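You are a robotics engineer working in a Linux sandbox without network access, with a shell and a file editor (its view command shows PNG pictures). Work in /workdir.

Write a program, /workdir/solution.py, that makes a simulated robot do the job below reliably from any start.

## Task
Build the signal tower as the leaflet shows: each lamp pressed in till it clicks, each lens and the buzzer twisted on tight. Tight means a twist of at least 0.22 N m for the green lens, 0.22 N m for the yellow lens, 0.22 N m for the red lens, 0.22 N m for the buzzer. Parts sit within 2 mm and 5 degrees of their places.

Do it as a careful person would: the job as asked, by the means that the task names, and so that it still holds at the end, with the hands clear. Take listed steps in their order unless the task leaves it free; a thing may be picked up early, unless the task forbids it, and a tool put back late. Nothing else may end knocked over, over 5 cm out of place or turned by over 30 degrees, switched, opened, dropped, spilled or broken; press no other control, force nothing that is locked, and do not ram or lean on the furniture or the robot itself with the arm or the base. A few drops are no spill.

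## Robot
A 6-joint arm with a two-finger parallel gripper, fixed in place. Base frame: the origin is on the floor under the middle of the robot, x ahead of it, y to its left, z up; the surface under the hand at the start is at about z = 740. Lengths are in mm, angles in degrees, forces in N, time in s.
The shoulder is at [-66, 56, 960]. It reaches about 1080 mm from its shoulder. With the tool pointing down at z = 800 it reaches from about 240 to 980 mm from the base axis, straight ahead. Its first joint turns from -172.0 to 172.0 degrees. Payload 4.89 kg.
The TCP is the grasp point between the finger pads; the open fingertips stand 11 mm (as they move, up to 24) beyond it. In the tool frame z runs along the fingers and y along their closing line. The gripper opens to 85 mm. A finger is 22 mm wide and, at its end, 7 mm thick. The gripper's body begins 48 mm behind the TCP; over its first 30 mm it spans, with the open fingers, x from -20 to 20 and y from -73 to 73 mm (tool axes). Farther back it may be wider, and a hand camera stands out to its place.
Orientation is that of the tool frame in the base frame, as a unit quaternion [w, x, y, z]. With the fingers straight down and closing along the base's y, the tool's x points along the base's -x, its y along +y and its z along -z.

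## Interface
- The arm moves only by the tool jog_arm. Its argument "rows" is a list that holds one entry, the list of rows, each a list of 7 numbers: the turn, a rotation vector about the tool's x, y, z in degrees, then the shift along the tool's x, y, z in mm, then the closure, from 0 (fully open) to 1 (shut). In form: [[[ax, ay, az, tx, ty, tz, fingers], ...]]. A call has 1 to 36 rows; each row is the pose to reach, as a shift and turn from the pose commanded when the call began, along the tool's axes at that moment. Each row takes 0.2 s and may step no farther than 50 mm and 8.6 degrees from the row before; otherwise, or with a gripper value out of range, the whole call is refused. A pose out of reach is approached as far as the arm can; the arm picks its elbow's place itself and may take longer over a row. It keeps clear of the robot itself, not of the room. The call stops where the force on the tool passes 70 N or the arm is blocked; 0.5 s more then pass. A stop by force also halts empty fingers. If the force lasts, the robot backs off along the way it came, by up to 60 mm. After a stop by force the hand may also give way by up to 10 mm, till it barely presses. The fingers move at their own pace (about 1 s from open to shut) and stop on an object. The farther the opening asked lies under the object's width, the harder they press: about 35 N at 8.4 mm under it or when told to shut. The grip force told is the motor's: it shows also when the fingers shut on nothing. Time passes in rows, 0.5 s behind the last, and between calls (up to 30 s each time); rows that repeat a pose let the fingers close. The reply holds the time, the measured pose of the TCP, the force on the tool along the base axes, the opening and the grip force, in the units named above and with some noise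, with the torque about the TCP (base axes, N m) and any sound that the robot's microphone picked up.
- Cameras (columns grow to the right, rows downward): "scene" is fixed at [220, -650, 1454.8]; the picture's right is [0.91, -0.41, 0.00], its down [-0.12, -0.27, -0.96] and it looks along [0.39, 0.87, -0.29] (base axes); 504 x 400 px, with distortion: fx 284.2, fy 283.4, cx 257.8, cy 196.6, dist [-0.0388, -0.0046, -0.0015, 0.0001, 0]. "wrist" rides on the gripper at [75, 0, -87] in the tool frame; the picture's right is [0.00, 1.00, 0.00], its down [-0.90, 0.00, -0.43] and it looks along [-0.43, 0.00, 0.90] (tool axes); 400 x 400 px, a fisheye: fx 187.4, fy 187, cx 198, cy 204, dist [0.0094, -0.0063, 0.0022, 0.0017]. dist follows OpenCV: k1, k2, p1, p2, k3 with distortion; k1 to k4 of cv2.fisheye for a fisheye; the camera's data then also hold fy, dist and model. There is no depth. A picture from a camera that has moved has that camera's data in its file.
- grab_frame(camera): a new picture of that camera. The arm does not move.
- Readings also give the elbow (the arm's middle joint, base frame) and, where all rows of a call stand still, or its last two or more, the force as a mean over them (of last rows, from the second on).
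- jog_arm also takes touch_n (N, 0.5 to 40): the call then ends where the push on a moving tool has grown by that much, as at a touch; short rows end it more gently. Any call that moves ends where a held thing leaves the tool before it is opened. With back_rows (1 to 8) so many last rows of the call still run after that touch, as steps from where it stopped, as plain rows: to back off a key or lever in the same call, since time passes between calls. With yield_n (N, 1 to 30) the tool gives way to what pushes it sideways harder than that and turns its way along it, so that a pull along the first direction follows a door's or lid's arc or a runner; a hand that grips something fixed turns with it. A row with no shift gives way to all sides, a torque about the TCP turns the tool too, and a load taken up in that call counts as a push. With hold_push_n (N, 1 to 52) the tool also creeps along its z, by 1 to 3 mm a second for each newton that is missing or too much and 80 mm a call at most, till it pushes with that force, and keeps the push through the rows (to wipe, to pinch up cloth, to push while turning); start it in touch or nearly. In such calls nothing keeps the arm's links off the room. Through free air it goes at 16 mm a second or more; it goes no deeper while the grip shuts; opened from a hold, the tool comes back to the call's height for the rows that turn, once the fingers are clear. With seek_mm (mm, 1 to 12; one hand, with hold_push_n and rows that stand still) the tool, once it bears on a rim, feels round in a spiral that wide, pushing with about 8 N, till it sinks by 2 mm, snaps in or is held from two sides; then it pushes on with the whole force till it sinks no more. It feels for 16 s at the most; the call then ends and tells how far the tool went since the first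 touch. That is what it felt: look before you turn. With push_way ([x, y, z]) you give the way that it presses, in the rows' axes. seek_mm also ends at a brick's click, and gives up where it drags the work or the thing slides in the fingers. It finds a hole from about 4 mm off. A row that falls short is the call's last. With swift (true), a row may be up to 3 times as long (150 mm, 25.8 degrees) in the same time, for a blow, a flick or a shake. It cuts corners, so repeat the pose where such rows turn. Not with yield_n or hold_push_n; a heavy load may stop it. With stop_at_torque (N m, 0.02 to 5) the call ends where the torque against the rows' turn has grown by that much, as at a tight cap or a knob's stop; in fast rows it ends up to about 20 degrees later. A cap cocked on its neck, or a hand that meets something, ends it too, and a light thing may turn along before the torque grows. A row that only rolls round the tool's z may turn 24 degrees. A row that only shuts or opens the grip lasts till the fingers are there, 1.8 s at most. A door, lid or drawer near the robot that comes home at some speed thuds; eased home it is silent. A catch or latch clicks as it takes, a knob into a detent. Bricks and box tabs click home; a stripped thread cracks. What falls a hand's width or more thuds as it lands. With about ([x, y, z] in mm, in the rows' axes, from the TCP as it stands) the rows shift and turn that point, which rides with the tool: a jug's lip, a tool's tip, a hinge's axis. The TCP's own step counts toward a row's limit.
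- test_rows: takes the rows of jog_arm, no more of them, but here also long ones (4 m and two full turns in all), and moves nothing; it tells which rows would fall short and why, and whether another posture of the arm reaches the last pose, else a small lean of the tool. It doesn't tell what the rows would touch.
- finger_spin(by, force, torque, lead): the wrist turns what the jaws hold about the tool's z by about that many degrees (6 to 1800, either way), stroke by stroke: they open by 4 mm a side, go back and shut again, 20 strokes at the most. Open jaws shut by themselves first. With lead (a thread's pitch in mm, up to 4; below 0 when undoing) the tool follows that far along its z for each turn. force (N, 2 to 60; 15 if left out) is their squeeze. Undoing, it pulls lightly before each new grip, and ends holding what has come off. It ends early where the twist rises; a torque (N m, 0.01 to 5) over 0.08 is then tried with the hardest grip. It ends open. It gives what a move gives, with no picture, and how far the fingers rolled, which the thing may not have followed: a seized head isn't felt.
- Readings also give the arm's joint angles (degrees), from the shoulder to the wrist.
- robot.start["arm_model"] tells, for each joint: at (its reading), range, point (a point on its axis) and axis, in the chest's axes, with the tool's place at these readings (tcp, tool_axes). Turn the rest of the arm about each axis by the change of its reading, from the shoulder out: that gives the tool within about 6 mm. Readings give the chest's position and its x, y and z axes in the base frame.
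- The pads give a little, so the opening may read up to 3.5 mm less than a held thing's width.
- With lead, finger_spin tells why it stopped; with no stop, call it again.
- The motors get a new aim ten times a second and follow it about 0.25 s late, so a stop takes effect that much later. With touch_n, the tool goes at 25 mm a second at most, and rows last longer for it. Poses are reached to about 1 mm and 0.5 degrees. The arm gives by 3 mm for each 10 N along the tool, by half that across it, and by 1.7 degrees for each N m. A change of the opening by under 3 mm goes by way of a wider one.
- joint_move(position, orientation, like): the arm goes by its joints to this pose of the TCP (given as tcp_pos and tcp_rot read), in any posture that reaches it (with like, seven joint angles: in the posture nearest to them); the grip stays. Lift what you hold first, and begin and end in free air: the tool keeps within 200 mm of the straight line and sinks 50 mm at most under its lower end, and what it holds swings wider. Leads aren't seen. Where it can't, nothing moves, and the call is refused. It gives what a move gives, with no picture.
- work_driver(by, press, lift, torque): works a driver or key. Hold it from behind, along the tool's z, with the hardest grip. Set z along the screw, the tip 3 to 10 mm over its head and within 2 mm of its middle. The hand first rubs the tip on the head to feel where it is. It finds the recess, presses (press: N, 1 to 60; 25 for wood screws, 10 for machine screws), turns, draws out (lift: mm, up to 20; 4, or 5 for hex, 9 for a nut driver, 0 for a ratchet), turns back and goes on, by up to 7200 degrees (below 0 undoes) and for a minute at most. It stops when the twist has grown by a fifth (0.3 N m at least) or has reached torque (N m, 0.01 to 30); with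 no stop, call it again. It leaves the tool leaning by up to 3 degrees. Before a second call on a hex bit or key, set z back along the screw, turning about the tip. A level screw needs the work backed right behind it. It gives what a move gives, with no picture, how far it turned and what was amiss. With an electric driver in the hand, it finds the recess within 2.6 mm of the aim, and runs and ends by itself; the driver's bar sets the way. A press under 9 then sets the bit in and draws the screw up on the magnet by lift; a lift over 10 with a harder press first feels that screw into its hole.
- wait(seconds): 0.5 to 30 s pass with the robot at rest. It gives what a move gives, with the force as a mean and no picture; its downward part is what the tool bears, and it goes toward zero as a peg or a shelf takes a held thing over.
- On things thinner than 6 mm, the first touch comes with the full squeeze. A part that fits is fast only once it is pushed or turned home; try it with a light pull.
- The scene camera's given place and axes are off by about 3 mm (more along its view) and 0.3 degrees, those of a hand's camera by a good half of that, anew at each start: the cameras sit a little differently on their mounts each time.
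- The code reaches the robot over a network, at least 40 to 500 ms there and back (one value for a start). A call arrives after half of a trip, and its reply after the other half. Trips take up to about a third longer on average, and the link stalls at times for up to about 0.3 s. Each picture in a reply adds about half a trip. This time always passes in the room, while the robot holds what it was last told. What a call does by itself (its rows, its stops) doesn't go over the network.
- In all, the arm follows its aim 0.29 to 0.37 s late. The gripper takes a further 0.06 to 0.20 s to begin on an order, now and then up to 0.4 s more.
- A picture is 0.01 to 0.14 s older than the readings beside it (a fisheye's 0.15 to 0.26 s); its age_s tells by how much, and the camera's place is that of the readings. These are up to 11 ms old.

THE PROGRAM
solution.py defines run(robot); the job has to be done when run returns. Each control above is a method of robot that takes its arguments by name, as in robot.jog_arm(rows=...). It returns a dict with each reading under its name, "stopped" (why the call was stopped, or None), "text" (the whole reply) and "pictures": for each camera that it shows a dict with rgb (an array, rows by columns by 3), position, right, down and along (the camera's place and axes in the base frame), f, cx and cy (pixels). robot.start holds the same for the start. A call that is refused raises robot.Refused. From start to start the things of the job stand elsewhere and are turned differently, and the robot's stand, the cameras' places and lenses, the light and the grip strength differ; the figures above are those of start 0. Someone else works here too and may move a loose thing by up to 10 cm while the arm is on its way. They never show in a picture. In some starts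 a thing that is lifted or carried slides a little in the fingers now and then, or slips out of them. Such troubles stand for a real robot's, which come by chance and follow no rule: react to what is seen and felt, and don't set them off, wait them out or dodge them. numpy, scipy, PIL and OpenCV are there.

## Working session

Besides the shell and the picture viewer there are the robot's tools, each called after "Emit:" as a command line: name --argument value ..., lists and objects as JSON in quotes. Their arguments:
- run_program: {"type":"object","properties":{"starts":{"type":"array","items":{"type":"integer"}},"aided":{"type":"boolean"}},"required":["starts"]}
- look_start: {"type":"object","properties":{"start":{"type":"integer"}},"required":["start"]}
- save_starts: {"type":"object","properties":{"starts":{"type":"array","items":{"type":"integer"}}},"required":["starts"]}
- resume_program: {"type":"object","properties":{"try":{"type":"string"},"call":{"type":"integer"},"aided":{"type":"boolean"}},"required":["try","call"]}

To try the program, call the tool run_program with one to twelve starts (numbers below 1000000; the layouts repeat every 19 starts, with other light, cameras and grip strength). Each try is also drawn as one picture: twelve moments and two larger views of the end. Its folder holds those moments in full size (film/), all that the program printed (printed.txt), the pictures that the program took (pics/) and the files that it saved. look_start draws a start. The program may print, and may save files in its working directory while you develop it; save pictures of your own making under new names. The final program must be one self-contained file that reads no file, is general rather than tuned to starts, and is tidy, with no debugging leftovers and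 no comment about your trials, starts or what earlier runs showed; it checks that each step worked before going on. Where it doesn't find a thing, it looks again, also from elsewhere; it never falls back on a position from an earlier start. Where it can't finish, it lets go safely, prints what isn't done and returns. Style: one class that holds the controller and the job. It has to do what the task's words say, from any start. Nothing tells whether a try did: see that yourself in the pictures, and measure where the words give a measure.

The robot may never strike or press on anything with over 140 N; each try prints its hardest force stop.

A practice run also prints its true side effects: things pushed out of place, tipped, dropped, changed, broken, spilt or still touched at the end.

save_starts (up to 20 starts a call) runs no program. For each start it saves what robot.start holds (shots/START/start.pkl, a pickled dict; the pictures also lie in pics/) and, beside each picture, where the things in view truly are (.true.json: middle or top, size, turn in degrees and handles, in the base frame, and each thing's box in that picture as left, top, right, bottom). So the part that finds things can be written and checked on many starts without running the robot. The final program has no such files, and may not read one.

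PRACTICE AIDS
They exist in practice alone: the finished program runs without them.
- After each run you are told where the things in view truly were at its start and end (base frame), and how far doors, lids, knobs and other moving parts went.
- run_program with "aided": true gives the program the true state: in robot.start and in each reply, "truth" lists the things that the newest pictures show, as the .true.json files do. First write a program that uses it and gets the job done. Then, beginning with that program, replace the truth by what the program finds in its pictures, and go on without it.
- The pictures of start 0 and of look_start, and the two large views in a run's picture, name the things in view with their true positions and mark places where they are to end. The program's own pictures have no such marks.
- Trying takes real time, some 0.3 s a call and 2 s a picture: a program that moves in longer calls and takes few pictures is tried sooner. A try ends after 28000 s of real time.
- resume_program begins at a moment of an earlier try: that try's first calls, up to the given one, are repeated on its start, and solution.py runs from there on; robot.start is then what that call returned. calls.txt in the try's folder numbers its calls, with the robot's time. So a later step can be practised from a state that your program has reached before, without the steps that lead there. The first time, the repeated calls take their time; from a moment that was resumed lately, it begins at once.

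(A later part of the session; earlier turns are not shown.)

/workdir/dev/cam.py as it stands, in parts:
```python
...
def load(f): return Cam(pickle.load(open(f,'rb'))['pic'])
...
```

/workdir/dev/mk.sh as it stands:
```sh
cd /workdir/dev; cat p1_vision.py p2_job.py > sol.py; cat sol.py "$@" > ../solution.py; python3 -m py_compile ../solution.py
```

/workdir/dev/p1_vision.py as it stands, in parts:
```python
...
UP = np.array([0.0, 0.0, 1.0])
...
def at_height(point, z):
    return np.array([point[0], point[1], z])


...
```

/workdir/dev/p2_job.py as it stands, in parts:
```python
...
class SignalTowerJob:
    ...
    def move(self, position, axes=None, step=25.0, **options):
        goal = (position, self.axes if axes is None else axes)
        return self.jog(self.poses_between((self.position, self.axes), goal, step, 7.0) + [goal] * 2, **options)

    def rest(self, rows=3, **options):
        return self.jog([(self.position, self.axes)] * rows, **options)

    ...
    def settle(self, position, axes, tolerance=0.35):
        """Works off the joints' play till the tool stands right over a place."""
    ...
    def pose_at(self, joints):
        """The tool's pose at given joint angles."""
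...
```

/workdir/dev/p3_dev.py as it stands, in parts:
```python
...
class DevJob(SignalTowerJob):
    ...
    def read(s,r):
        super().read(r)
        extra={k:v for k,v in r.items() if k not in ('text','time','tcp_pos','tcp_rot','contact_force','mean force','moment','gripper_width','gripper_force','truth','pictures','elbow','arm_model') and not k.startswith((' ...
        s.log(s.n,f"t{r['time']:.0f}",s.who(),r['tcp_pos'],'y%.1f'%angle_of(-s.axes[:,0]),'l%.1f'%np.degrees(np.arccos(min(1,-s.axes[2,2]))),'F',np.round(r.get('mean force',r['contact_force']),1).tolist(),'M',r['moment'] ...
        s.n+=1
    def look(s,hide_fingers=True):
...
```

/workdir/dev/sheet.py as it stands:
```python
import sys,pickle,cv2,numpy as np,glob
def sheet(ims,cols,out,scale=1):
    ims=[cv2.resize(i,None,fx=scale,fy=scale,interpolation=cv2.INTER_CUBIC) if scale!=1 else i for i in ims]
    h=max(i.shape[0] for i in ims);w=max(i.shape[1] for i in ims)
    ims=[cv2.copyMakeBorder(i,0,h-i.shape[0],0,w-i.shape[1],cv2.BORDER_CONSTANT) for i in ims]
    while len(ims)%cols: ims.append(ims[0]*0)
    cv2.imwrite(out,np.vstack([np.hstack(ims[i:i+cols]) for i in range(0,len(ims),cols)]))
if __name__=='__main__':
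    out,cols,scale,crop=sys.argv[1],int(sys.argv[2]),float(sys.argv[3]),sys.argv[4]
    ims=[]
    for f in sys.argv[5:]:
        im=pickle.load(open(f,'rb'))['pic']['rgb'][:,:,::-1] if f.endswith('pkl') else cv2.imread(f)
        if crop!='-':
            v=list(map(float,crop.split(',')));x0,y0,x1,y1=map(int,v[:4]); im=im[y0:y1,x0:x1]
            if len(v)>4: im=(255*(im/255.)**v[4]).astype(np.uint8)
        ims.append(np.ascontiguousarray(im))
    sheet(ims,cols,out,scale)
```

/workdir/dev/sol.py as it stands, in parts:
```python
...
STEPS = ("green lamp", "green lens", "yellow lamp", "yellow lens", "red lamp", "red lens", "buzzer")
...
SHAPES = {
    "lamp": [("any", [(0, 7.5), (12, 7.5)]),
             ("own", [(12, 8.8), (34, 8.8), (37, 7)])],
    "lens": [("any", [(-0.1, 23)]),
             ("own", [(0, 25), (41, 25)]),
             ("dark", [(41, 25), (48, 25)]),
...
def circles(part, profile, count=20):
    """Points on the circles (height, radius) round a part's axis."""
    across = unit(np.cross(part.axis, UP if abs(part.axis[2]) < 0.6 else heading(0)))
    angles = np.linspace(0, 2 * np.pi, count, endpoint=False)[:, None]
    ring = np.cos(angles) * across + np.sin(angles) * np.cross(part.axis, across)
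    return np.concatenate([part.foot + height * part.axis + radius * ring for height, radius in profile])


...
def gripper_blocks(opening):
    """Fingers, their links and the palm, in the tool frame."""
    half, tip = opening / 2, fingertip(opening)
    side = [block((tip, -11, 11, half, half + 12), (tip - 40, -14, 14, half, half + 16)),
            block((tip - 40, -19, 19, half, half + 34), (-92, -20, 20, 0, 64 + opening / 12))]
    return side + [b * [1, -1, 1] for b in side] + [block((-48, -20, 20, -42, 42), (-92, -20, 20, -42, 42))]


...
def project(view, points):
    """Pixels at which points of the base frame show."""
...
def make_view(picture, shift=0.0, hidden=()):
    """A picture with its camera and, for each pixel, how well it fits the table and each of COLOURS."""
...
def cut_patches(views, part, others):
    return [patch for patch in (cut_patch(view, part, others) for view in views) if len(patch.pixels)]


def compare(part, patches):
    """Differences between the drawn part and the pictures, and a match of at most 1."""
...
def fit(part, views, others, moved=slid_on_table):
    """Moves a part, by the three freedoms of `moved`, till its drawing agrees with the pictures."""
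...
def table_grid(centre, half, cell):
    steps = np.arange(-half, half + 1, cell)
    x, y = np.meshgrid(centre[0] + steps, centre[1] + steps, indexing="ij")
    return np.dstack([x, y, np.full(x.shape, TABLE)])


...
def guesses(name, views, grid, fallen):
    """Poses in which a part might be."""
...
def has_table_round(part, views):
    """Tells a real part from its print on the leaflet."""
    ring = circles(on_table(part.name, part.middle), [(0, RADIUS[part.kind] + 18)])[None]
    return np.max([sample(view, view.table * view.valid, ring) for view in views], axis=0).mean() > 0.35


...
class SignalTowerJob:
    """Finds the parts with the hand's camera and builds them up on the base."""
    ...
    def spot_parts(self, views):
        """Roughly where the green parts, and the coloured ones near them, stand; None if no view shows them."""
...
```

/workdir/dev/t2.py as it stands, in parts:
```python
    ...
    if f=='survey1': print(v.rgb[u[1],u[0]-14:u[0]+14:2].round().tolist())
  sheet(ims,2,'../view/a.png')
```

Emit:
run_program --starts '[2,15,1]' --aided true

```text
start 2: the program crashed; ended at 226 s after 104 calls; force stops 2, the hardest at 70 N; side effects: wj lens green is still touched; picture: runs/010_start2/film.png
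truly, at the start (base frame, mm): green lamp middle [454.0, 428.0, 758.0], turned 39.0 degrees; green lens middle [627.0, 289.0, 769.0], turned 161.0 degrees; yellow lamp middle [603.0, 211.0, 758.0], turned -106.0 degrees; yellow lens middle [630.0, 474.0, 769.0], turned 76.0 degrees; red lamp middle [630.0, 645.0, 758.0], turned -157.0 degrees; red lens middle [507.0, 352.0, 769.0], turned 179.0 degrees; buzzer middle [517.0, 435.0, 754.0], turned 6.0 degrees; dirty element middle [558.0, -55.0, 754.0], turned 90.0 degrees; baffle nut middle [618.0, -175.0, 831.0], turned -90.0 degrees; filter bowl middle [618.0, -175.0, 826.0], turned -90.0 degrees; signal tower leaflet middle [811.0, 457.0, 873.0], turned -95.0 degrees
truly, at the end (base frame, mm): green lens middle [628.0, 385.0, 844.0], turned 133.0 degrees; yellow lamp middle [603.0, 211.0, 758.0], turned -106.0 degrees; yellow lens middle [630.0, 474.0, 769.0], turned 76.0 degrees; red lamp middle [630.0, 645.0, 758.0], turned -157.0 degrees; red lens middle [507.0, 352.0, 769.0], turned 179.0 degrees; buzzer middle [517.0, 435.0, 754.0], turned 6.0 degrees; signal tower leaflet middle [811.0, 457.0, 873.0], turned -95.0 degrees
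Looking again: the yellow lamp can't be brought to hand.
  at call 31
Looking again: the green lens doesn't come tight.
  at call 103
set down green lens at call 104
Traceback (most recent call last):
  File "solution.py", line 921, in run
    self.build()
    ~~~~~~~~~~^^
  File "solution.py", line 905, in build
    self.press_in(place) if place.kind == "lamp" else self.twist_on(place)
                                                      ~~~~~~~~~~~~~^^^^^^^
  File "solution.py", line 875, in twist_on
    raise RuntimeError(f"the {place.name} doesn't come tight")
RuntimeError: the green lens doesn't come tight

During handling of the above exception, another exception occurred:

Traceback (most recent call last):
  File "solution.py", line 988, in run
    t=time.process_time(); DevJob(robot).run(); print('cpu %.0f'%(time.process_time()-t))
                           ~~~~~~~~~~~~~~~~~^^
  File "solution.py", line 925, in run
    self.back_off()
    ~~~~~~~~~~~~~^^
  File "solution.py", line 985, in back_off
    print('  at call',s.n); super().back_off()
                            ~~~~~~~~~~~~~~~~^^
  File "solution.py", line 916, in back_off
    self.set_down()
    ~~~~~~~~~~~~~^^
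  File "solution.py", line 983, in set_down
    print('set down',s.held.name,'at call',s.n); super().set_down()
                                                 ~~~~~~~~~~~~~~~~^^
  File "solution.py", line 819, in set_down
    self.travel(*self.hover(position, axes, self.hand_points(0, self.held)))
    ~~~~~~~~~~~^^^^^^^^^^^^^^^^^^^^^^^^^^^^^^^^^^^^^^^^^^^^^^^^^^^^^^^^^^^^^
  File "solution.py", line 564, in travel
    if self.jog(best + ends[1:] * 2):
       ~~~~~~~~^^^^^^^^^^^^^^^^^^^^^
  File "solution.py", line 406, in jog
    raise RuntimeError(f"the {name} left the fingers")
RuntimeError: the green lens left the fingers

start 15: the program ran to its end; ended at 24 s after 21 calls; force stops 0; side effects: none; picture: runs/010_start15/film.png
truly, at the start (base frame, mm): green lamp middle [225.0, -560.0, 758.0], turned -38.0 degrees; green lens middle [315.0, -508.0, 769.0], turned 74.0 degrees; yellow lamp middle [218.0, -788.0, 758.0], turned -2.0 degrees; yellow lens middle [143.0, -555.0, 769.0], turned -7.0 degrees; red lamp middle [523.0, -636.0, 758.0], turned -168.0 degrees; red lens middle [360.0, -728.0, 769.0], turned 144.0 degrees; buzzer middle [140.0, -700.0, 754.0], turned -47.0 degrees; dirty element middle [-205.0, -608.0, 754.0], turned 0.0 degrees
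truly, at the end (base frame, mm): green lamp middle [225.0, -560.0, 758.0], turned -38.0 degrees; green lens middle [315.0, -508.0, 769.0], turned 74.0 degrees; yellow lamp middle [218.0, -788.0, 758.0], turned -2.0 degrees; yellow lens middle [143.0, -555.0, 769.0], turned -7.0 degrees; red lamp middle [523.0, -636.0, 758.0], turned -168.0 degrees; red lens middle [360.0, -728.0, 769.0], turned 144.0 degrees; buzzer middle [140.0, -700.0, 754.0], turned -47.0 degrees
Looking again: the arm can't turn to the table.
  at call 2
Looking again: there is no clear way for the hand.
  at call 4
Looking again: there is no clear way for the hand.
  at call 6
Looking again: there is no clear way for the hand.
  at call 8
Looking again: there is no clear way for the hand.
  at call 10
Looking again: there is no clear way for the hand.
  at call 12
Not done: green lamp, green lens, yellow lamp, yellow lens, red lamp, red lens, buzzer
cpu 0

start 1: the program ran to its end; ended at 314 s after 139 calls; force stops 0; side effects: none; picture: runs/010_start1/film.png
truly, at the start (base frame, mm): green lamp middle [431.0, 742.0, 758.0], turned -123.0 degrees; green lens middle [680.0, 449.0, 769.0], turned 108.0 degrees; yellow lamp middle [794.0, 631.0, 758.0], turned -102.0 degrees; yellow lens middle [688.0, 801.0, 769.0], turned 95.0 degrees; red lamp middle [480.0, 534.0, 758.0], turned -30.0 degrees; red lens middle [768.0, 513.0, 769.0], turned 49.0 degrees; buzzer middle [587.0, 504.0, 754.0], turned 98.0 degrees
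truly, at the end (base frame, mm): green lamp middle [431.0, 742.0, 758.0], turned -123.0 degrees; yellow lamp middle [509.0, 642.0, 759.0], turned -108.0 degrees; yellow lens middle [685.0, 862.0, 769.0], turned 100.0 degrees; red lamp middle [480.0, 534.0, 758.0], turned -30.0 degrees; red lens middle [768.0, 513.0, 769.0], turned 49.0 degrees; buzzer middle [587.0, 504.0, 754.0], turned 98.0 degrees; signal tower leaflet middle [937.0, 535.0, 873.0], turned -90.0 degrees
set down yellow lamp at call 29
Looking again: the yellow lens isn't where it should be.
  at call 39
Looking again: the yellow lens isn't where it was.
  at call 61
Looking again: the yellow lens isn't where it was.
  at call 83
Looking again: the yellow lens isn't where it was.
  at call 93
Looking again: the yellow lens isn't where it was.
  at call 115
Looking again: the yellow lens isn't where it was.
  at call 137
Not done: green lamp, green lens, yellow lamp, yellow lens, red lamp, red lens, buzzer
cpu 26
```

```bash
cd /workdir; awk 'NR>=8 && NR<=30 || NR>=62 && NR<=112' runs/010_start2/log.txt | grep -v 'PIC.*survey\|travel<survey' | cut -c1-190; echo; head -3 runs/010_start15/log.txt; head -12 runs/010_start15/calls.txt; grep 'yellow lens' runs/010_start1/log.txt | head -8
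```

```text
  SURVEY green lamp [455. 428. 764.] [0. 0. 1.] m 0.90 [ 0.6 -0.3  0.5] 0
  SURVEY green lens [629. 288. 766.] [0. 0. 1.] m 0.93 [ 2.4 -1.   0. ] 0
  SURVEY yellow lamp [742. 625. 764.] [0. 0. 1.] m 0.85 [139.1 414.2   0.5] 0
  SURVEY yellow lens [633. 474. 766.] [0. 0. 1.] m 0.90 [ 2.8 -0.1  0. ] 0
  SURVEY red lamp [632. 645. 764.] [0. 0. 1.] m 0.94 [2.3 0.  0.5] 0
  SURVEY red lens [508. 351. 766.] [0. 0. 1.] m 0.91 [ 1.3 -0.6  0. ] 0
  SURVEY base [630. 384. 800.] [0. 0. 1.] m 0.98
  SURVEY green lamp [452. 428. 764.] [0. 0. 1.] m 0.92 [-1.9 -0.   0.5] 0
  SURVEY green lens [628. 288. 766.] [0. 0. 1.] m 0.91 [ 0.5 -0.9  0. ] 0
  SURVEY yellow lamp [602. 210. 764.] [0. 0. 1.] m 0.84 [-0.8 -0.5  0.5] 0
  SURVEY yellow lens [630. 474. 766.] [0. 0. 1.] m 0.91 [ 0.2 -0.   0. ] 0
  SURVEY red lamp [630. 646. 764.] [0. 0. 1.] m 0.96 [-0.4  0.9  0.5] 0
  SURVEY red lens [506. 352. 766.] [0. 0. 1.] m 0.92 [-0.9 -0.3  0. ] 0
  SURVEY buzzer [516. 434. 754.] [0. 0. 1.] m 0.95 [-0.8 -0.9  0. ] 0
51 t126 travel<look_down_on [509.9, 477.3, 841.8] y37.6 l0.2 F [0.3, 0.2, -0.3] M 0.0 w 36.1 0.0 
52 PIC look_down_on<pick 
  FIT green lamp [452.96 428.99 764.5 ] d 1.3 m 0.98 [-1.   1.   0.5] 0
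53 t129 travel<pick [453.7, 427.7, 837.8] y37.6 l0.2 F [-0.2, 0.0, -0.1] M -0.01 w 36.1 0.0 
54 PIC check_in_place<pick 
  FIT green lamp [453.86 429.39 764.5 ] d 1.0 m 0.97 [-0.1  1.4  0.5] 0
55 t133 pick [453.2, 428.4, 781.6] y37.6 l0.3 F [0.2, 0.2, 0.1] M -0.03 w 36.1 0.1 
56 PIC check_in_place<pick 
  FIT green lamp [453.56 429.66 764.5 ] d 0.9 m 0.93 [-0.4  1.7  0.5] 0
57 t136 set_fingers<pick [453.2, 428.4, 781.7] y37.6 l0.3 F [-0.1, -0.2, 0.1] M -0.03 w 18.0 43.8 
58 PIC pick HELD green lamp true-est [ 0.6 -0.1 -0.5] tilt 0 est 0.3
59 t140 travel<press_in [627.5, 384.7, 886.0] y33.8 l0.1 F [0.2, -0.0, -0.2] M 0.03 w 18.0 43.7 
60 PIC press_in HELD green lamp true-est [-0.4 -0.1 -0.2] tilt 0 est 0.1
61 t142 settle<press_in [626.2, 385.9, 870.1] y33.8 l0.1 F [0.5, 0.1, -0.3] M 0.0 w 18.0 43.8 
62 t144 settle<press_in [628.0, 386.2, 870.1] y33.8 l0.1 F [0.4, -0.1, 0.1] M 0.01 w 18.0 43.9 
63 t145 settle<press_in [627.1, 385.2, 870.2] y33.8 l0.1 F [-0.1, -0.3, -0.5] M 0.03 w 18.0 43.5 
64 t149 press_in [627.8, 384.9, 856.9] y33.8 l0.0 F [0.7, 0.5, 7.2] M -0.04 w 18.0 43.8 {'stopped': "stopped in row 14: the force on the tool changed by as much as was asked; the commanded p
65 t150 ease_off<let_go [627.9, 384.9, 856.9] y33.8 l0.0 F [0.9, 0.3, -4.8] M -0.02 w 18.0 43.6 
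66 t153 set_fingers<let_go [627.9, 384.9, 856.9] y33.8 l0.1 F [0.0, -0.2, -0.2] M -0.01 w 36.4 0.0 
67 t155 let_go [627.2, 385.2, 903.3] y33.8 l0.0 F [-0.3, -0.1, 0.4] M -0.01 w 36.4 0.0 
68 PIC check_in_place 
  FIT green lamp [627.95 385.98 839.5 ] d 0.7 m 0.94 [-0.1  1.  -0.5] 0
69 t159 travel<look_down_on [700.1, 310.1, 842.0] y16.9 l0.2 F [-0.0, 0.2, -0.4] M 0.0 w 68.7 0.0 
70 PIC look_down_on<pick 
  FIT green lens [626.7 289.8 766. ] d 1.9 m 0.99 [-0.3  0.8  0. ] 0
71 t163 travel<pick [627.3, 289.2, 832.0] y47.2 l0.6 F [0.2, 0.2, -0.0] M 0.0 w 68.7 0.0 
72 PIC check_in_place<pick 
  FIT green lens [627.18 290.62 766.  ] d 0.9 m 0.97 [0.2 1.6 0. ] 0
73 t167 pick [626.8, 290.0, 783.5] y47.2 l0.0 F [0.3, 0.1, 0.0] M -0.01 w 68.7 0.0 
74 PIC check_in_place<pick 
  FIT green lens [627.64 291.07 766.  ] d 1.6 m 0.97 [0.6 2.1 0. ] 0
75 t169 set_fingers<pick [626.9, 289.9, 783.8] y47.2 l0.3 F [-0.0, -0.2, 0.0] M 0.0 w 50.1 41.9 
76 PIC pick HELD green lens true-est [-0.3 -0.  -0. ] tilt 0 est 0.0
77 t174 travel<twist_on [625.9, 385.6, 913.8] y53.9 l0.4 F [0.2, 0.2, -0.3] M -0.02 w 50.1 42.5 
78 PIC twist_on HELD green lens true-est [-0.6  0.2 -0. ] tilt 0 est 0.2
79 t177 twist_on [628.1, 385.7, 871.9] y54.4 l0.4 F [0.0, -0.0, -0.8] M 0.02 w 50.1 42.5 
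80 t179 settle<twist_on [628.2, 385.8, 870.6] y54.4 l0.4 F [-0.1, -0.2, -0.8] M 0.0 w 50.1 42.6 
81 t180 settle<twist_on [628.2, 385.8, 870.7] y54.4 l0.4 F [-0.1, 0.0, -0.5] M 0.02 w 50.1 42.3 
82 t182 settle<twist_on [627.5, 386.2, 870.6] y54.4 l0.4 F [-0.1, 0.1, -0.8] M 0.06 w 50.1 43.0 
83 t183 settle<twist_on [627.5, 384.7, 871.3] y54.4 l0.4 F [0.0, -0.2, -0.6] M 0.0 w 50.1 42.6 
84 t185 settle<twist_on [628.1, 385.4, 871.2] y54.4 l0.4 F [-0.2, 0.3, -0.6] M 0.0 w 50.1 42.6 

0 t0 __init__ [-151.1, -357.4, 1122.6] y-0.0 l0.0 F [0.0, -0.2, -0.2] M 0.02 w 85.2 0.1 
1 t5 face<find_workplace [49.4, -40.7, 1164.7] y-148.1 l24.5 F [-1.6, 1.2, -0.7] M -0.06 w 85.2 0.0 {'stopped': "the arm was blocked (arm near the robot's body); the commanded pose is now the measured one", 'stops so far': 1}
2 t8 set_fingers<back_off [50.8, -42.5, 1164.4] y-147.9 l24.4 F [-0.1, -0.0, -0.1] M 0.01 w 85.2 0.1 {'stops so far': 1}
1 4.7 s joint_move
2 7.5 s jog_arm
3 8.9 s jog_arm
4 10.4 s jog_arm
5 11.7 s jog_arm
6 13.2 s jog_arm
7 14.7 s jog_arm
8 16.1 s jog_arm
9 17.2 s jog_arm
10 18.7 s jog_arm
11 19.8 s jog_arm
12 21.3 s jog_arm
  SURVEY yellow lens [691. 799. 766.] [0. 0. 1.] m 0.90 [ 3.2 -2.4  0. ] 0
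  FIT yellow lens [688.47 800.27 766.  ] d 3.2 m 0.95 [ 0.5 -0.7  0. ] 0
  NOFIT yellow lens [693.44 810.74 766.  ] d 11.6 m -0.09 [  8.4 -51.3   0. ] 0
  SURVEY yellow lens [686. 861. 766.] [0. 0. 1.] m 0.90 [ 1.2 -0.8  0. ] 0
  FIT yellow lens [686.19 861.59 766.  ] d 0.4 m 0.95 [ 1.2 -0.4  0. ] 0
  SURVEY yellow lens [686. 861. 766.] [0. 0. 1.] m 0.90 [ 1.2 -0.9  0. ] 0
  FIT yellow lens [686.36 861.65 766.  ] d 0.5 m 0.95 [ 1.4 -0.3  0. ] 0
  SURVEY yellow lens [686. 861. 766.] [0. 0. 1.] m 0.90 [ 1.1 -0.9  0. ] 0
```

```bash
cd /workdir; grep -A21 '^85 ' runs/010_start2/log.txt | cut -c1-230 | sed 's/stopped.: .stopped in//' | awk 'NR<=9 || NR>=18'; cd dev; cat > t3.py <<'EOF'
import sys,pickle,glob
from sol import *
from sheet import sheet
def V(f,hide=True):
    d=pickle.load(open(f,'rb')); p=np.array(d['r']['tcp_pos']); R=Rotation.from_quat(np.roll(d['r']['tcp_rot'],-1)).as_matrix()
    v=make_view(d['pic'],R@d.get('shift',np.zeros(3)),hidden=[p+b@R.T for b in gripper_blocks(d['r']['gripper_width'])] if hide else []); v.truth={t['name']:t for t in d['truth']}; v.R=R; v.p=p; v.d=d
    return v
def outline(v,parts):
    im=np.ascontiguousarray(v.d['pic']['rgb'][:,:,::-1]); im=cv2.resize(im,None,fx=2,fy=2,interpolation=cv2.INTER_CUBIC)
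    for p in parts:
        for _,pr in SHAPES[p.kind]:
            cv2.polylines(im,[cv2.convexHull(((project(v,circles(p,pr))*2+.5)*16).astype(np.int32))],True,(255,0,255),1,cv2.LINE_AA,4)
    return im
def files(run,who=''):
    return [f for f in sorted(glob.glob(f'../runs/{run}/x_*.pkl')) if who in pickle.load(open(f,'rb'))['who']]
EOF
python3 - <<'EOF'
from t3 import *
vs=[V(f) for f in files('010_start2','survey')[:3]]
grid=table_grid([570,400],600,3.)
for n in ['buzzer','yellow lamp']:
    for c in guesses(n,vs,grid,False):
        m=compare(c,cut_patches(vs,c,[]))[1]
        if m>0.3: print(n,c.middle.round(),has_table_round(c,vs),round(m,2),round(fit(c,vs,[]).match,2))
sheet([v.d['pic']['rgb'][:300,:,::-1] for v in vs],3,'../view/a.png',1.5)
EOF
```

```text
85 t188 twist_on [627.9, 385.2, 859.7] y54.4 l0.4 F [0.1, -1.0, 0.7] M -0.03 w 50.1 42.5 {' row 10: the force on the tool changed by as much as was asked; the commanded pose now lies on the row's line, as far 
86 t189 twist_on [627.9, 385.2, 859.7] y54.4 l0.4 F [1.6, -2.4, 4.9] M -0.02 w 50.1 42.9 
87 t192 twist_on [627.9, 385.2, 859.6] y44.6 l0.4 F [3.0, -0.6, 7.7] M 0.02 w 50.1 42.3 
88 t194 twist_on [627.9, 385.1, 859.5] y34.4 l0.4 F [1.2, -2.6, 6.1] M 0.02 w 50.1 42.2 
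89 t196 twist_on [627.9, 385.1, 859.4] y24.7 l0.3 F [1.2, -2.5, 6.0] M 0.15 w 50.1 42.9 
90 t202 twist_on [627.9, 385.1, 859.3] y16.9 l0.4 F [1.1, -2.2, 3.9] M 0.17 w 50.1 43.0 
91 t207 twist_on [627.9, 385.1, 859.2] y8.9 l0.4 F [1.5, -2.8, 5.9] M 0.21 w 50.1 42.6 
92 t208 twist_on [627.9, 385.1, 859.2] y8.9 l0.4 F [1.2, -0.2, 1.0] M 0.04 w 50.1 42.1 {' row 3: the torque grew by the amount asked; the commanded pose is now the measured one'}
93 t209 twist_on [627.9, 385.0, 859.2] y7.5 l0.5 F [-0.5, 0.6, -0.4] M -0.17 w 50.1 42.1 {' row 3: the torque grew by the amount asked; the commanded pose is now the measured one'}
102 t222 twist_on [629.2, 384.9, 859.2] y-10.2 l0.2 F [0.1, -0.2, 0.7] M -0.21 w 49.9 42.4 {' row 4: the torque grew by the amount asked; the commanded pose is now the measured one'}
103 t224 back_off [627.2, 385.2, 870.7] y-8.6 l0.7 F [2.2, 1.9, -3.5] M 0.02 w 49.9 43.3 {' row 5: the force on the tool passed its limit at 70 N (the readings are from after the stop); the commanded pose is n
104 t226 travel<set_down [618.6, 382.1, 892.3] y-7.8 l1.3 F [-3.2, -3.6, 11.9] M -0.05 w 29.8 6.0 {' row 6: the force on the tool passed its limit at 70 N (the readings are from after the stop); the commanded 
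buzzer [ 102. 1000.  754.] True 0.39 0.45
buzzer [129. 907. 754.] True 0.57 0.58
buzzer [ 219. 1000.  754.] True 0.35 0.19
buzzer [624. 379. 754.] True 0.63 0.57
buzzer [753. 298. 754.] False 0.56 0.52
buzzer [984. -14. 754.] False 0.39 0.52
yellow lamp [603. 211. 764.] True 0.82 0.84
yellow lamp [735. 544. 764.] True 0.42 0.47
yellow lamp [741. 625. 764.] True 0.84 0.85
yellow lamp [951. 115. 764.] True 0.32 0.36
```

View /workdir/view/a.png

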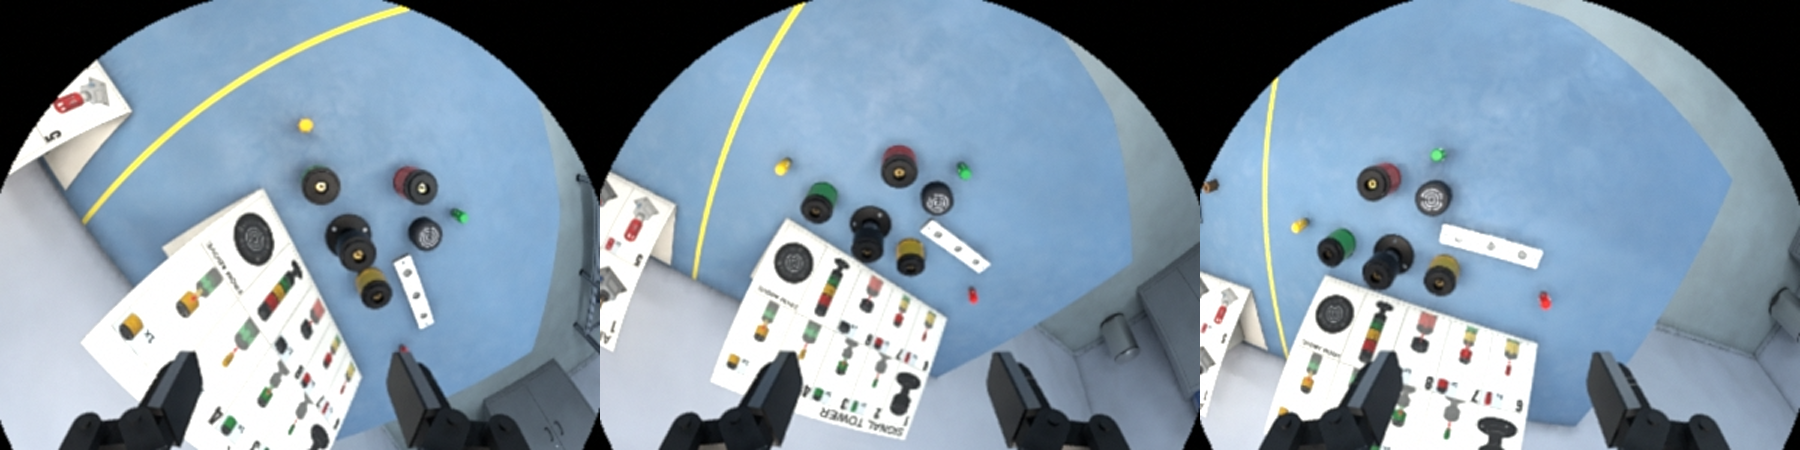

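```bash
cd /workdir/dev; cat > e8.py <<'EOF'

def run(robot):
    j=DevJob(robot)
    def go(q):
        q=np.array(q,float); p,a=j.pose_at(q)
        try:
            j.read(robot.joint_move(position=p.tolist(),like=q.tolist(),orientation=np.roll(Rotation.from_matrix(a).as_quat(),1).tolist())); print('ok',q,j.reply['joint angles'],j.position,j.reply['stopped']); return True
        except robot.Refused as e: print('no',q,p.round(),str(e)[:160])
    if robot.start['joint angles'][1]<-40:
        for q in [[78,-61,0,84,23,90,52],[78,-70,0,60,0,90,78],[78,-45,0,50,5,90,78],[78,-20,0,50,30,90,50],[78,0,0,60,60,90,30],[78,0,0,90,90,90,0],[40,0,0,90,90,90,0],[0,0,0,90,90,90,0],[-40,0,0,90,90,90,0],[-80,0,0,90,90,90,0]]: go(q)
        return
EOF
sh mk.sh p3_dev.py e8.py
```

```text
(no output)
```

Emit:
run_program --starts '[15]' --aided true

```text
start 15: the program ran to its end; ended at 18 s after 10 calls; force stops 0; side effects: none; picture: runs/011_start15/film.png
truly, at the start (base frame, mm): green lamp middle [225.0, -560.0, 758.0], turned -38.0 degrees; green lens middle [315.0, -508.0, 769.0], turned 74.0 degrees; yellow lamp middle [218.0, -788.0, 758.0], turned -2.0 degrees; yellow lens middle [143.0, -555.0, 769.0], turned -7.0 degrees; red lamp middle [523.0, -636.0, 758.0], turned -168.0 degrees; red lens middle [360.0, -728.0, 769.0], turned 144.0 degrees; buzzer middle [140.0, -700.0, 754.0], turned -47.0 degrees; dirty element middle [-205.0, -608.0, 754.0], turned 0.0 degrees
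truly, at the end (base frame, mm): green lamp middle [225.0, -560.0, 758.0], turned -38.0 degrees; green lens middle [315.0, -508.0, 769.0], turned 74.0 degrees; yellow lamp middle [218.0, -788.0, 758.0], turned -2.0 degrees; yellow lens middle [143.0, -555.0, 769.0], turned -7.0 degrees; red lamp middle [523.0, -636.0, 758.0], turned -168.0 degrees; red lens middle [360.0, -728.0, 769.0], turned 144.0 degrees; buzzer middle [140.0, -700.0, 754.0], turned -47.0 degrees
no [ 78. -61.   0.  84.  23.  90.  52.] [ -96.  -88. 1285.] it found no way there; nothing moved
ok [ 78. -70.   0.  60.   0.  90.  78.] [78.0, -69.9, 0.0, 60.0, -0.1, 90.0, 78.0] [-139.  -292.  1270.5] None
no [ 78. -45.   0.  50.   5.  90.  78.] [-106. -135. 1409.] it found no way there; nothing moved
no [ 78. -20.   0.  50.  30.  90.  50.] [ -40.  175. 1457.] it found no way there; nothing moved
ok [78.  0.  0. 60. 60. 90. 30.] [77.9, 0.1, 0.0, 59.9, 59.8, 89.9, 30.0] [  21.   457.9 1339.3] None
ok [78.  0.  0. 90. 90. 90.  0.] [77.9, 0.0, 0.0, 89.9, 89.8, 89.8, -0.2] [  31.3  509.  1143. ] None
ok [40.  0.  0. 90. 90. 90.  0.] [40.1, 0.1, 0.0, 89.9, 89.9, 90.0, 0.2] [ 350.2  419.7 1142.7] None
ok [ 0.  0.  0. 90. 90. 90.  0.] [0.1, 0.1, 0.0, 89.9, 89.9, 90.1, 0.3] [ 552.3  134.6 1143. ] None
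ok [-40.   0.   0.  90.  90.  90.   0.] [-39.9, 0.0, 0.0, 89.9, 89.8, 90.0, 0.2] [ 523.2 -213.3 1143.5] None
ok [-80.   0.   0.  90.  90.  90.   0.] [-80.0, -0.1, 0.0, 90.1, 90.1, 89.9, -0.1] [ 277.3 -461.  1143.1] None
```

View /workdir/runs/011_start15/film.png

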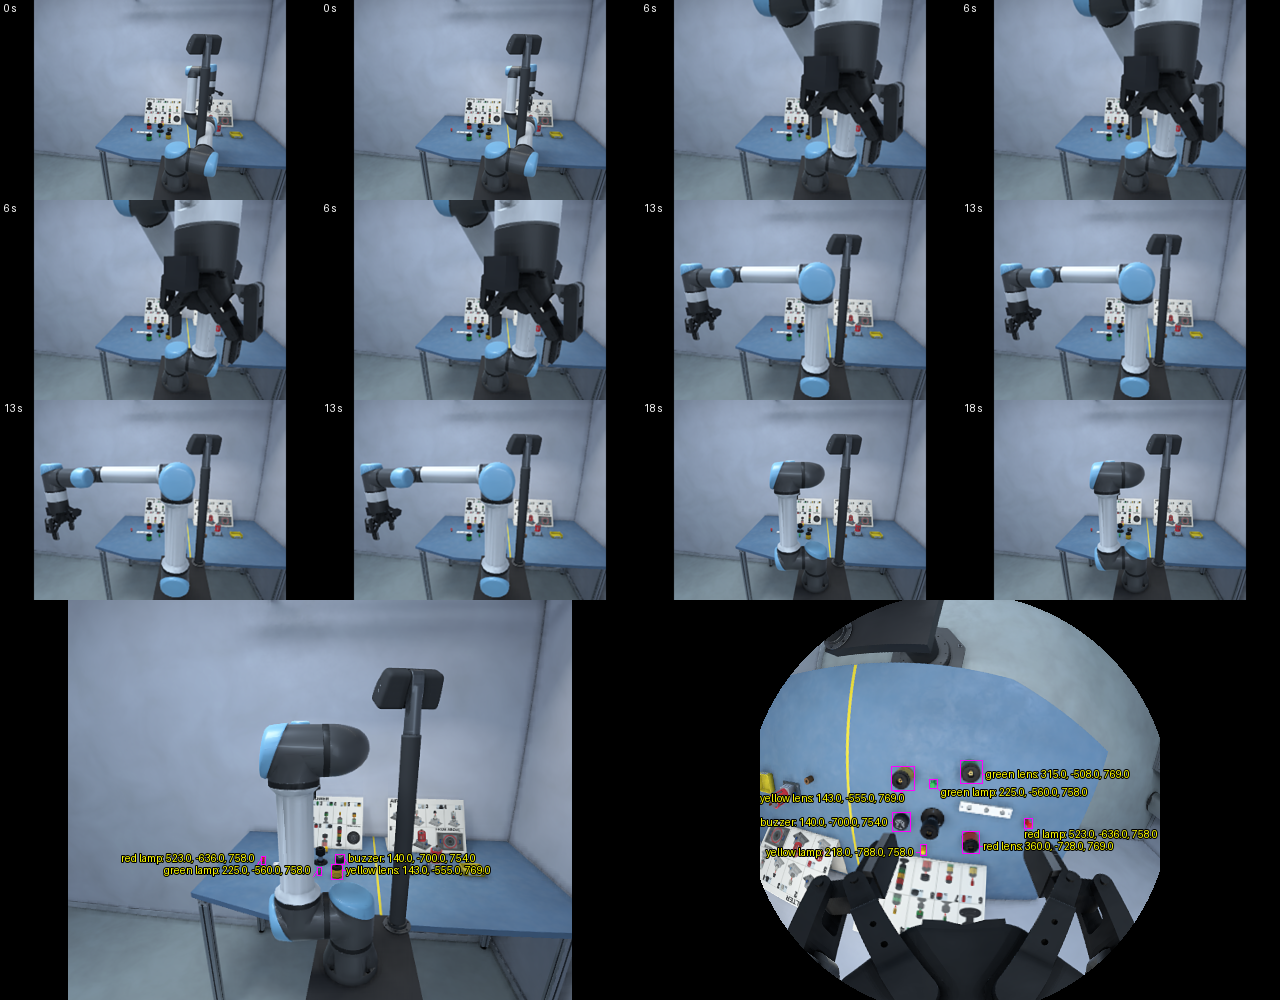

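Emit:
save_starts --starts '[34,53,72,91,110,129,148,167,33,52,71,36,55,38,41,46,50,69,60,57]'

```text
shots/34: start.pkl, pics/000_scene.true.json, pics/000_wrist.true.json
shots/53: start.pkl, pics/000_scene.true.json, pics/000_wrist.true.json
shots/72: start.pkl, pics/000_scene.true.json, pics/000_wrist.true.json
shots/91: start.pkl, pics/000_scene.true.json, pics/000_wrist.true.json
shots/110: start.pkl, pics/000_scene.true.json, pics/000_wrist.true.json
shots/129: start.pkl, pics/000_scene.true.json, pics/000_wrist.true.json
shots/148: start.pkl, pics/000_scene.true.json, pics/000_wrist.true.json
shots/167: start.pkl, pics/000_scene.true.json, pics/000_wrist.true.json
shots/33: start.pkl, pics/000_scene.true.json, pics/000_wrist.true.json
shots/52: start.pkl, pics/000_scene.true.json, pics/000_wrist.true.json
shots/71: start.pkl, pics/000_scene.true.json, pics/000_wrist.true.json
shots/36: start.pkl, pics/000_scene.true.json, pics/000_wrist.true.json
shots/55: start.pkl, pics/000_scene.true.json, pics/000_wrist.true.json
shots/38: start.pkl, pics/000_scene.true.json, pics/000_wrist.true.json
shots/41: start.pkl, pics/000_scene.true.json, pics/000_wrist.true.json
shots/46: start.pkl, pics/000_scene.true.json, pics/000_wrist.true.json
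shots/50: start.pkl, pics/000_scene.true.json, pics/000_wrist.true.json
shots/69: start.pkl, pics/000_scene.true.json, pics/000_wrist.true.json
shots/60: start.pkl, pics/000_scene.true.json, pics/000_wrist.true.json
shots/57: start.pkl, pics/000_scene.true.json, pics/000_wrist.true.json
```

```bash
cd /workdir/dev; python3 - <<'EOF'
from sol import *
import pickle,json
for s in [34, 53, 72, 91, 110, 129, 148, 167, 33, 52, 71, 36, 55, 38, 41, 46, 50, 69, 60, 57]:
    st=pickle.load(open(f'../shots/{s}/start.pkl','rb')); j=SignalTowerJob(SimpleNamespace(start=st))
    T=[t['centre'] for t in json.load(open(f'../shots/{s}/pics/000_scene.true.json'))['things'] if t['name'] in STEPS]
    c=j.spot_parts([make_view(p) for p in st['pictures'].values()]); print(s,s%19,np.round(st['joint angles']).astype(int).tolist(),np.round(st['tcp_pos']).astype(int).tolist(),None if c is None else (c-np.mean(T,0))[:2].round())
EOF
```

```text
34 15 [-110, 7, 0, 98, 105, 90, -110] [2, -547, 1038] [12. -2.]
53 15 [79, -88, 0, 78, -10, 90, 79] [-145, -360, 1122] [61. 23.]
72 15 [-50, -6, 0, 113, 107, 90, -50] [436, -246, 1024] [53. -6.]
91 15 [-112, 9, 0, 94, 103, 90, -112] [-22, -560, 1048] [30.  3.]
110 15 [-118, 43, 0, 52, 95, 90, -118] [-192, -752, 993] [-10. -27.]
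129 15 [-93, 16, 0, 88, 103, 90, -93] [163, -602, 1038] [ 37. -10.]
148 15 [-123, 47, 0, 26, 73, 90, -123] [-256, -732, 1122] [-3.  8.]
167 15 [-103, 11, 0, 87, 97, 90, -103] [61, -583, 1085] [1. 5.]
33 14 [10, 5, 0, 94, 99, 90, 10] [550, 224, 1083] [ 4. 26.]
52 14 [-7, 0, 0, 104, 104, 90, -7] [556, 72, 1046] [-38.  21.]
71 14 [-22, 2, 0, 99, 101, 90, -22] [574, -66, 1066] [-6. 30.]
36 17 [-14, 1, 0, 105, 106, 90, -14] [560, 10, 1038] [  32. -104.]
55 17 [13, -8, 0, 114, 106, 90, 13] [441, 225, 1031] [ 26. -90.]
38 0 [62, -11, 0, 105, 93, 90, 62] [138, 423, 1112] [-45.  20.]
41 3 [82, 11, 0, 89, 100, 90, 82] [8, 579, 1066] [-47. -20.]
46 8 [65, -5, 0, 112, 107, 90, 65] [126, 453, 1028] [-36.  54.]
50 12 [89, 9, 0, 99, 107, 90, 89] [-63, 541, 1022] [ -8. -42.]
69 12 [76, 9, 0, 93, 102, 90, 76] [60, 566, 1057] [ 16. -37.]
60 3 [20, -5, 0, 110, 105, 90, 20] [430, 275, 1037] [-23. -32.]
57 0 [77, -4, 0, 111, 106, 90, 77] [30, 462, 1033] [-20.   8.]
```

```bash
cd /workdir/dev; cat > e9.py <<'EOF'

def run(robot):
    j=DevJob(robot); j.opening=0; axes=j.axes.copy()
    lamp=robot.start['gripper_width']<30
    home=np.array([627.9,384.9,857.]) if lamp else np.array([627.9,385.1,859.7])
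    def pr(t): print(t,(j.position-home).round(1),np.round(j.reply.get('mean force',j.reply['contact_force']),1),j.reply.get('heard'),(j.reply['stopped'] or '')[15:150 if t=='seek' else 30])
    for off in ([3,2.2,1.6] if lamp else [5,3.5,2.5,1.8]):
        j.settle(home+[0,off,14],axes); pr('above'); j.move(j.position-18*UP,step=1.5,touch_n=8); pr('down'); j.rest(); pr('rest')
        if off in (3,3.5):
            j.rest(5,hold_push_n=12,seek_mm=4); pr('seek'); print([l for l in j.reply['text'].split('\n') if ':' not in l or len(l)>80])
        for i in range(12):
            if j.position[2]>home[2]+3: break
            j.move(j.position+3*UP); print(round(j.push),end=' ')
        j.move(at_height(j.position,home[2]+14)); j.look(False); t=j.truth['green lamp' if lamp else 'green lens']; print((t['centre']-j.position).round(1),t['tilt'])
EOF
sh mk.sh p3_dev.py e9.py
```

```text
(no output)
```

Emit:
resume_program --try "runs/010_start2" --call 59 --aided true

```text
start 2: the program ran to its end; ended at 190 s after 31 calls; force stops 0; side effects: wj lamp green is still touched; picture: runs/013_start2/film.png
truly, at the start (base frame, mm): green lamp middle [454.0, 428.0, 758.0], turned 39.0 degrees; green lens middle [627.0, 289.0, 769.0], turned 161.0 degrees; yellow lamp middle [603.0, 211.0, 758.0], turned -106.0 degrees; yellow lens middle [630.0, 474.0, 769.0], turned 76.0 degrees; red lamp middle [630.0, 645.0, 758.0], turned -157.0 degrees; red lens middle [507.0, 352.0, 769.0], turned 179.0 degrees; buzzer middle [517.0, 435.0, 754.0], turned 6.0 degrees; dirty element middle [558.0, -55.0, 754.0], turned 90.0 degrees; baffle nut middle [618.0, -175.0, 831.0], turned -90.0 degrees; filter bowl middle [618.0, -175.0, 826.0], turned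 -90.0 degrees; signal tower leaflet middle [811.0, 457.0, 873.0], turned -95.0 degrees
truly, at the end (base frame, mm): green lamp middle [629.0, 387.0, 849.0], turned 35.0 degrees; green lens middle [627.0, 289.0, 769.0], turned 161.0 degrees; yellow lamp middle [603.0, 211.0, 758.0], turned -106.0 degrees; yellow lens middle [630.0, 474.0, 769.0], turned 76.0 degrees; red lamp middle [630.0, 645.0, 758.0], turned -157.0 degrees; red lens middle [507.0, 352.0, 769.0], turned 179.0 degrees; buzzer middle [517.0, 435.0, 754.0], turned 6.0 degrees; signal tower leaflet middle [811.0, 457.0, 873.0], turned -95.0 degrees
above [ 0.5  3.  14.2] [-0.  -0.1 -0.4] None 
down [0.6 3.  9.5] [-0.4 -0.2  0.6] None 7: the force on
rest [0.  2.1 9.3] [-0.1  0.2  0.2] None 
seek [-0.1  0.  -0.2] [-0.7 -2.1  6.7] snap 5: it sank and bears again, or is held from two sides; the commanded pose is now the measured one
['stopped in row 5: it sank and bears again, or is held from two sides; the commanded pose is now the measured one']
-4 -1 [ -0.1  -0.2 -23.4] 0
above [ 0.3  2.5 13.6] [ 0.2  0.2 -0.1] None 
down [0.8 2.4 9.4] [-0.9  0.5  0.9] None 8: the force on
rest [0.7 2.3 9.4] [0.  0.  0.8] None 
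[  0.5  -0.2 -22.9] 0
above [-0.2  1.4 14.8] [-0.2 -0.2 -0.1] None 
down [ 0.1  0.3 -0.2] [-1.3 -3.5  0. ] snap 12: the force o
rest [ 0.1  0.3 -0.2] [-1.7 -2.7  0.3] None 
-5 0 [  0.3   0.6 -23. ] 0
```

Emit:
resume_program --try "runs/010_start2" --call 79 --aided true

```text
start 2: the program ran to its end; ended at 240 s after 38 calls; force stops 0; side effects: wj lens green is still touched; picture: runs/014_start2/film.png
truly, at the start (base frame, mm): green lamp middle [454.0, 428.0, 758.0], turned 39.0 degrees; green lens middle [627.0, 289.0, 769.0], turned 161.0 degrees; yellow lamp middle [603.0, 211.0, 758.0], turned -106.0 degrees; yellow lens middle [630.0, 474.0, 769.0], turned 76.0 degrees; red lamp middle [630.0, 645.0, 758.0], turned -157.0 degrees; red lens middle [507.0, 352.0, 769.0], turned 179.0 degrees; buzzer middle [517.0, 435.0, 754.0], turned 6.0 degrees; dirty element middle [558.0, -55.0, 754.0], turned 90.0 degrees; baffle nut middle [618.0, -175.0, 831.0], turned -90.0 degrees; filter bowl middle [618.0, -175.0, 826.0], turned -90.0 degrees; signal tower leaflet middle [811.0, 457.0, 873.0], turned -95.0 degrees
truly, at the end (base frame, mm): green lens middle [628.0, 386.0, 860.0], turned 171.0 degrees; yellow lamp middle [603.0, 211.0, 758.0], turned -106.0 degrees; yellow lens middle [630.0, 474.0, 769.0], turned 76.0 degrees; red lamp middle [630.0, 645.0, 758.0], turned -157.0 degrees; red lens middle [507.0, 352.0, 769.0], turned 179.0 degrees; buzzer middle [517.0, 435.0, 754.0], turned 6.0 degrees; signal tower leaflet middle [811.0, 457.0, 873.0], turned -95.0 degrees
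above [-0.2  5.2 13.6] [-0.1  0.3 -0.4] None 
down [-0.1  5.2  5. ] [-0.3 -0.1  1.8] None 11: the force o
rest [-0.2  5.2  5. ] [-0.1 -0.2  0.2] None 
[  0.1  -0.4 -15.1] 0
above [-0.2  3.2 14. ] [ 0.2  0.2 -0.6] None 
down [0.2 4.  5. ] [0.3 0.5 0.8] None 10: the force o
rest [-0.3  3.5  5. ] [ 0.  -0.1 -0.1] None 
seek [ 0.3  0.2 -0.3] [-0.3 -1.7  7. ] None 5: it sank and bears again, or is held from two sides; the commanded pose is now the measured one
['stopped in row 5: it sank and bears again, or is held from two sides; the commanded pose is now the measured one']
-2 0 [ -0.3  -0.7 -14.2] 0
above [-0.8  2.1 13.8] [ 0.   0.  -0.2] None 
down [ 0.1  0.  -0.5] [ 0.6 -0.6  0.9] None 13: the force o
rest [ 0.1  0.1 -0.5] [ 0.2 -0.   0.2] None 
-2 -1 [  0.1   0.2 -14.8] 0
above [ 1.2  1.7 14.4] [-0.2  0.1 -0.5] None 
down [0.6 1.  0.8] [-0.5 -1.8 -0.7] None 13: the force o
rest [0.7 1.4 2.6] [-0.  -0.5  0.2] None 
-1 [ -0.6  -0.6 -14.3] 0
```

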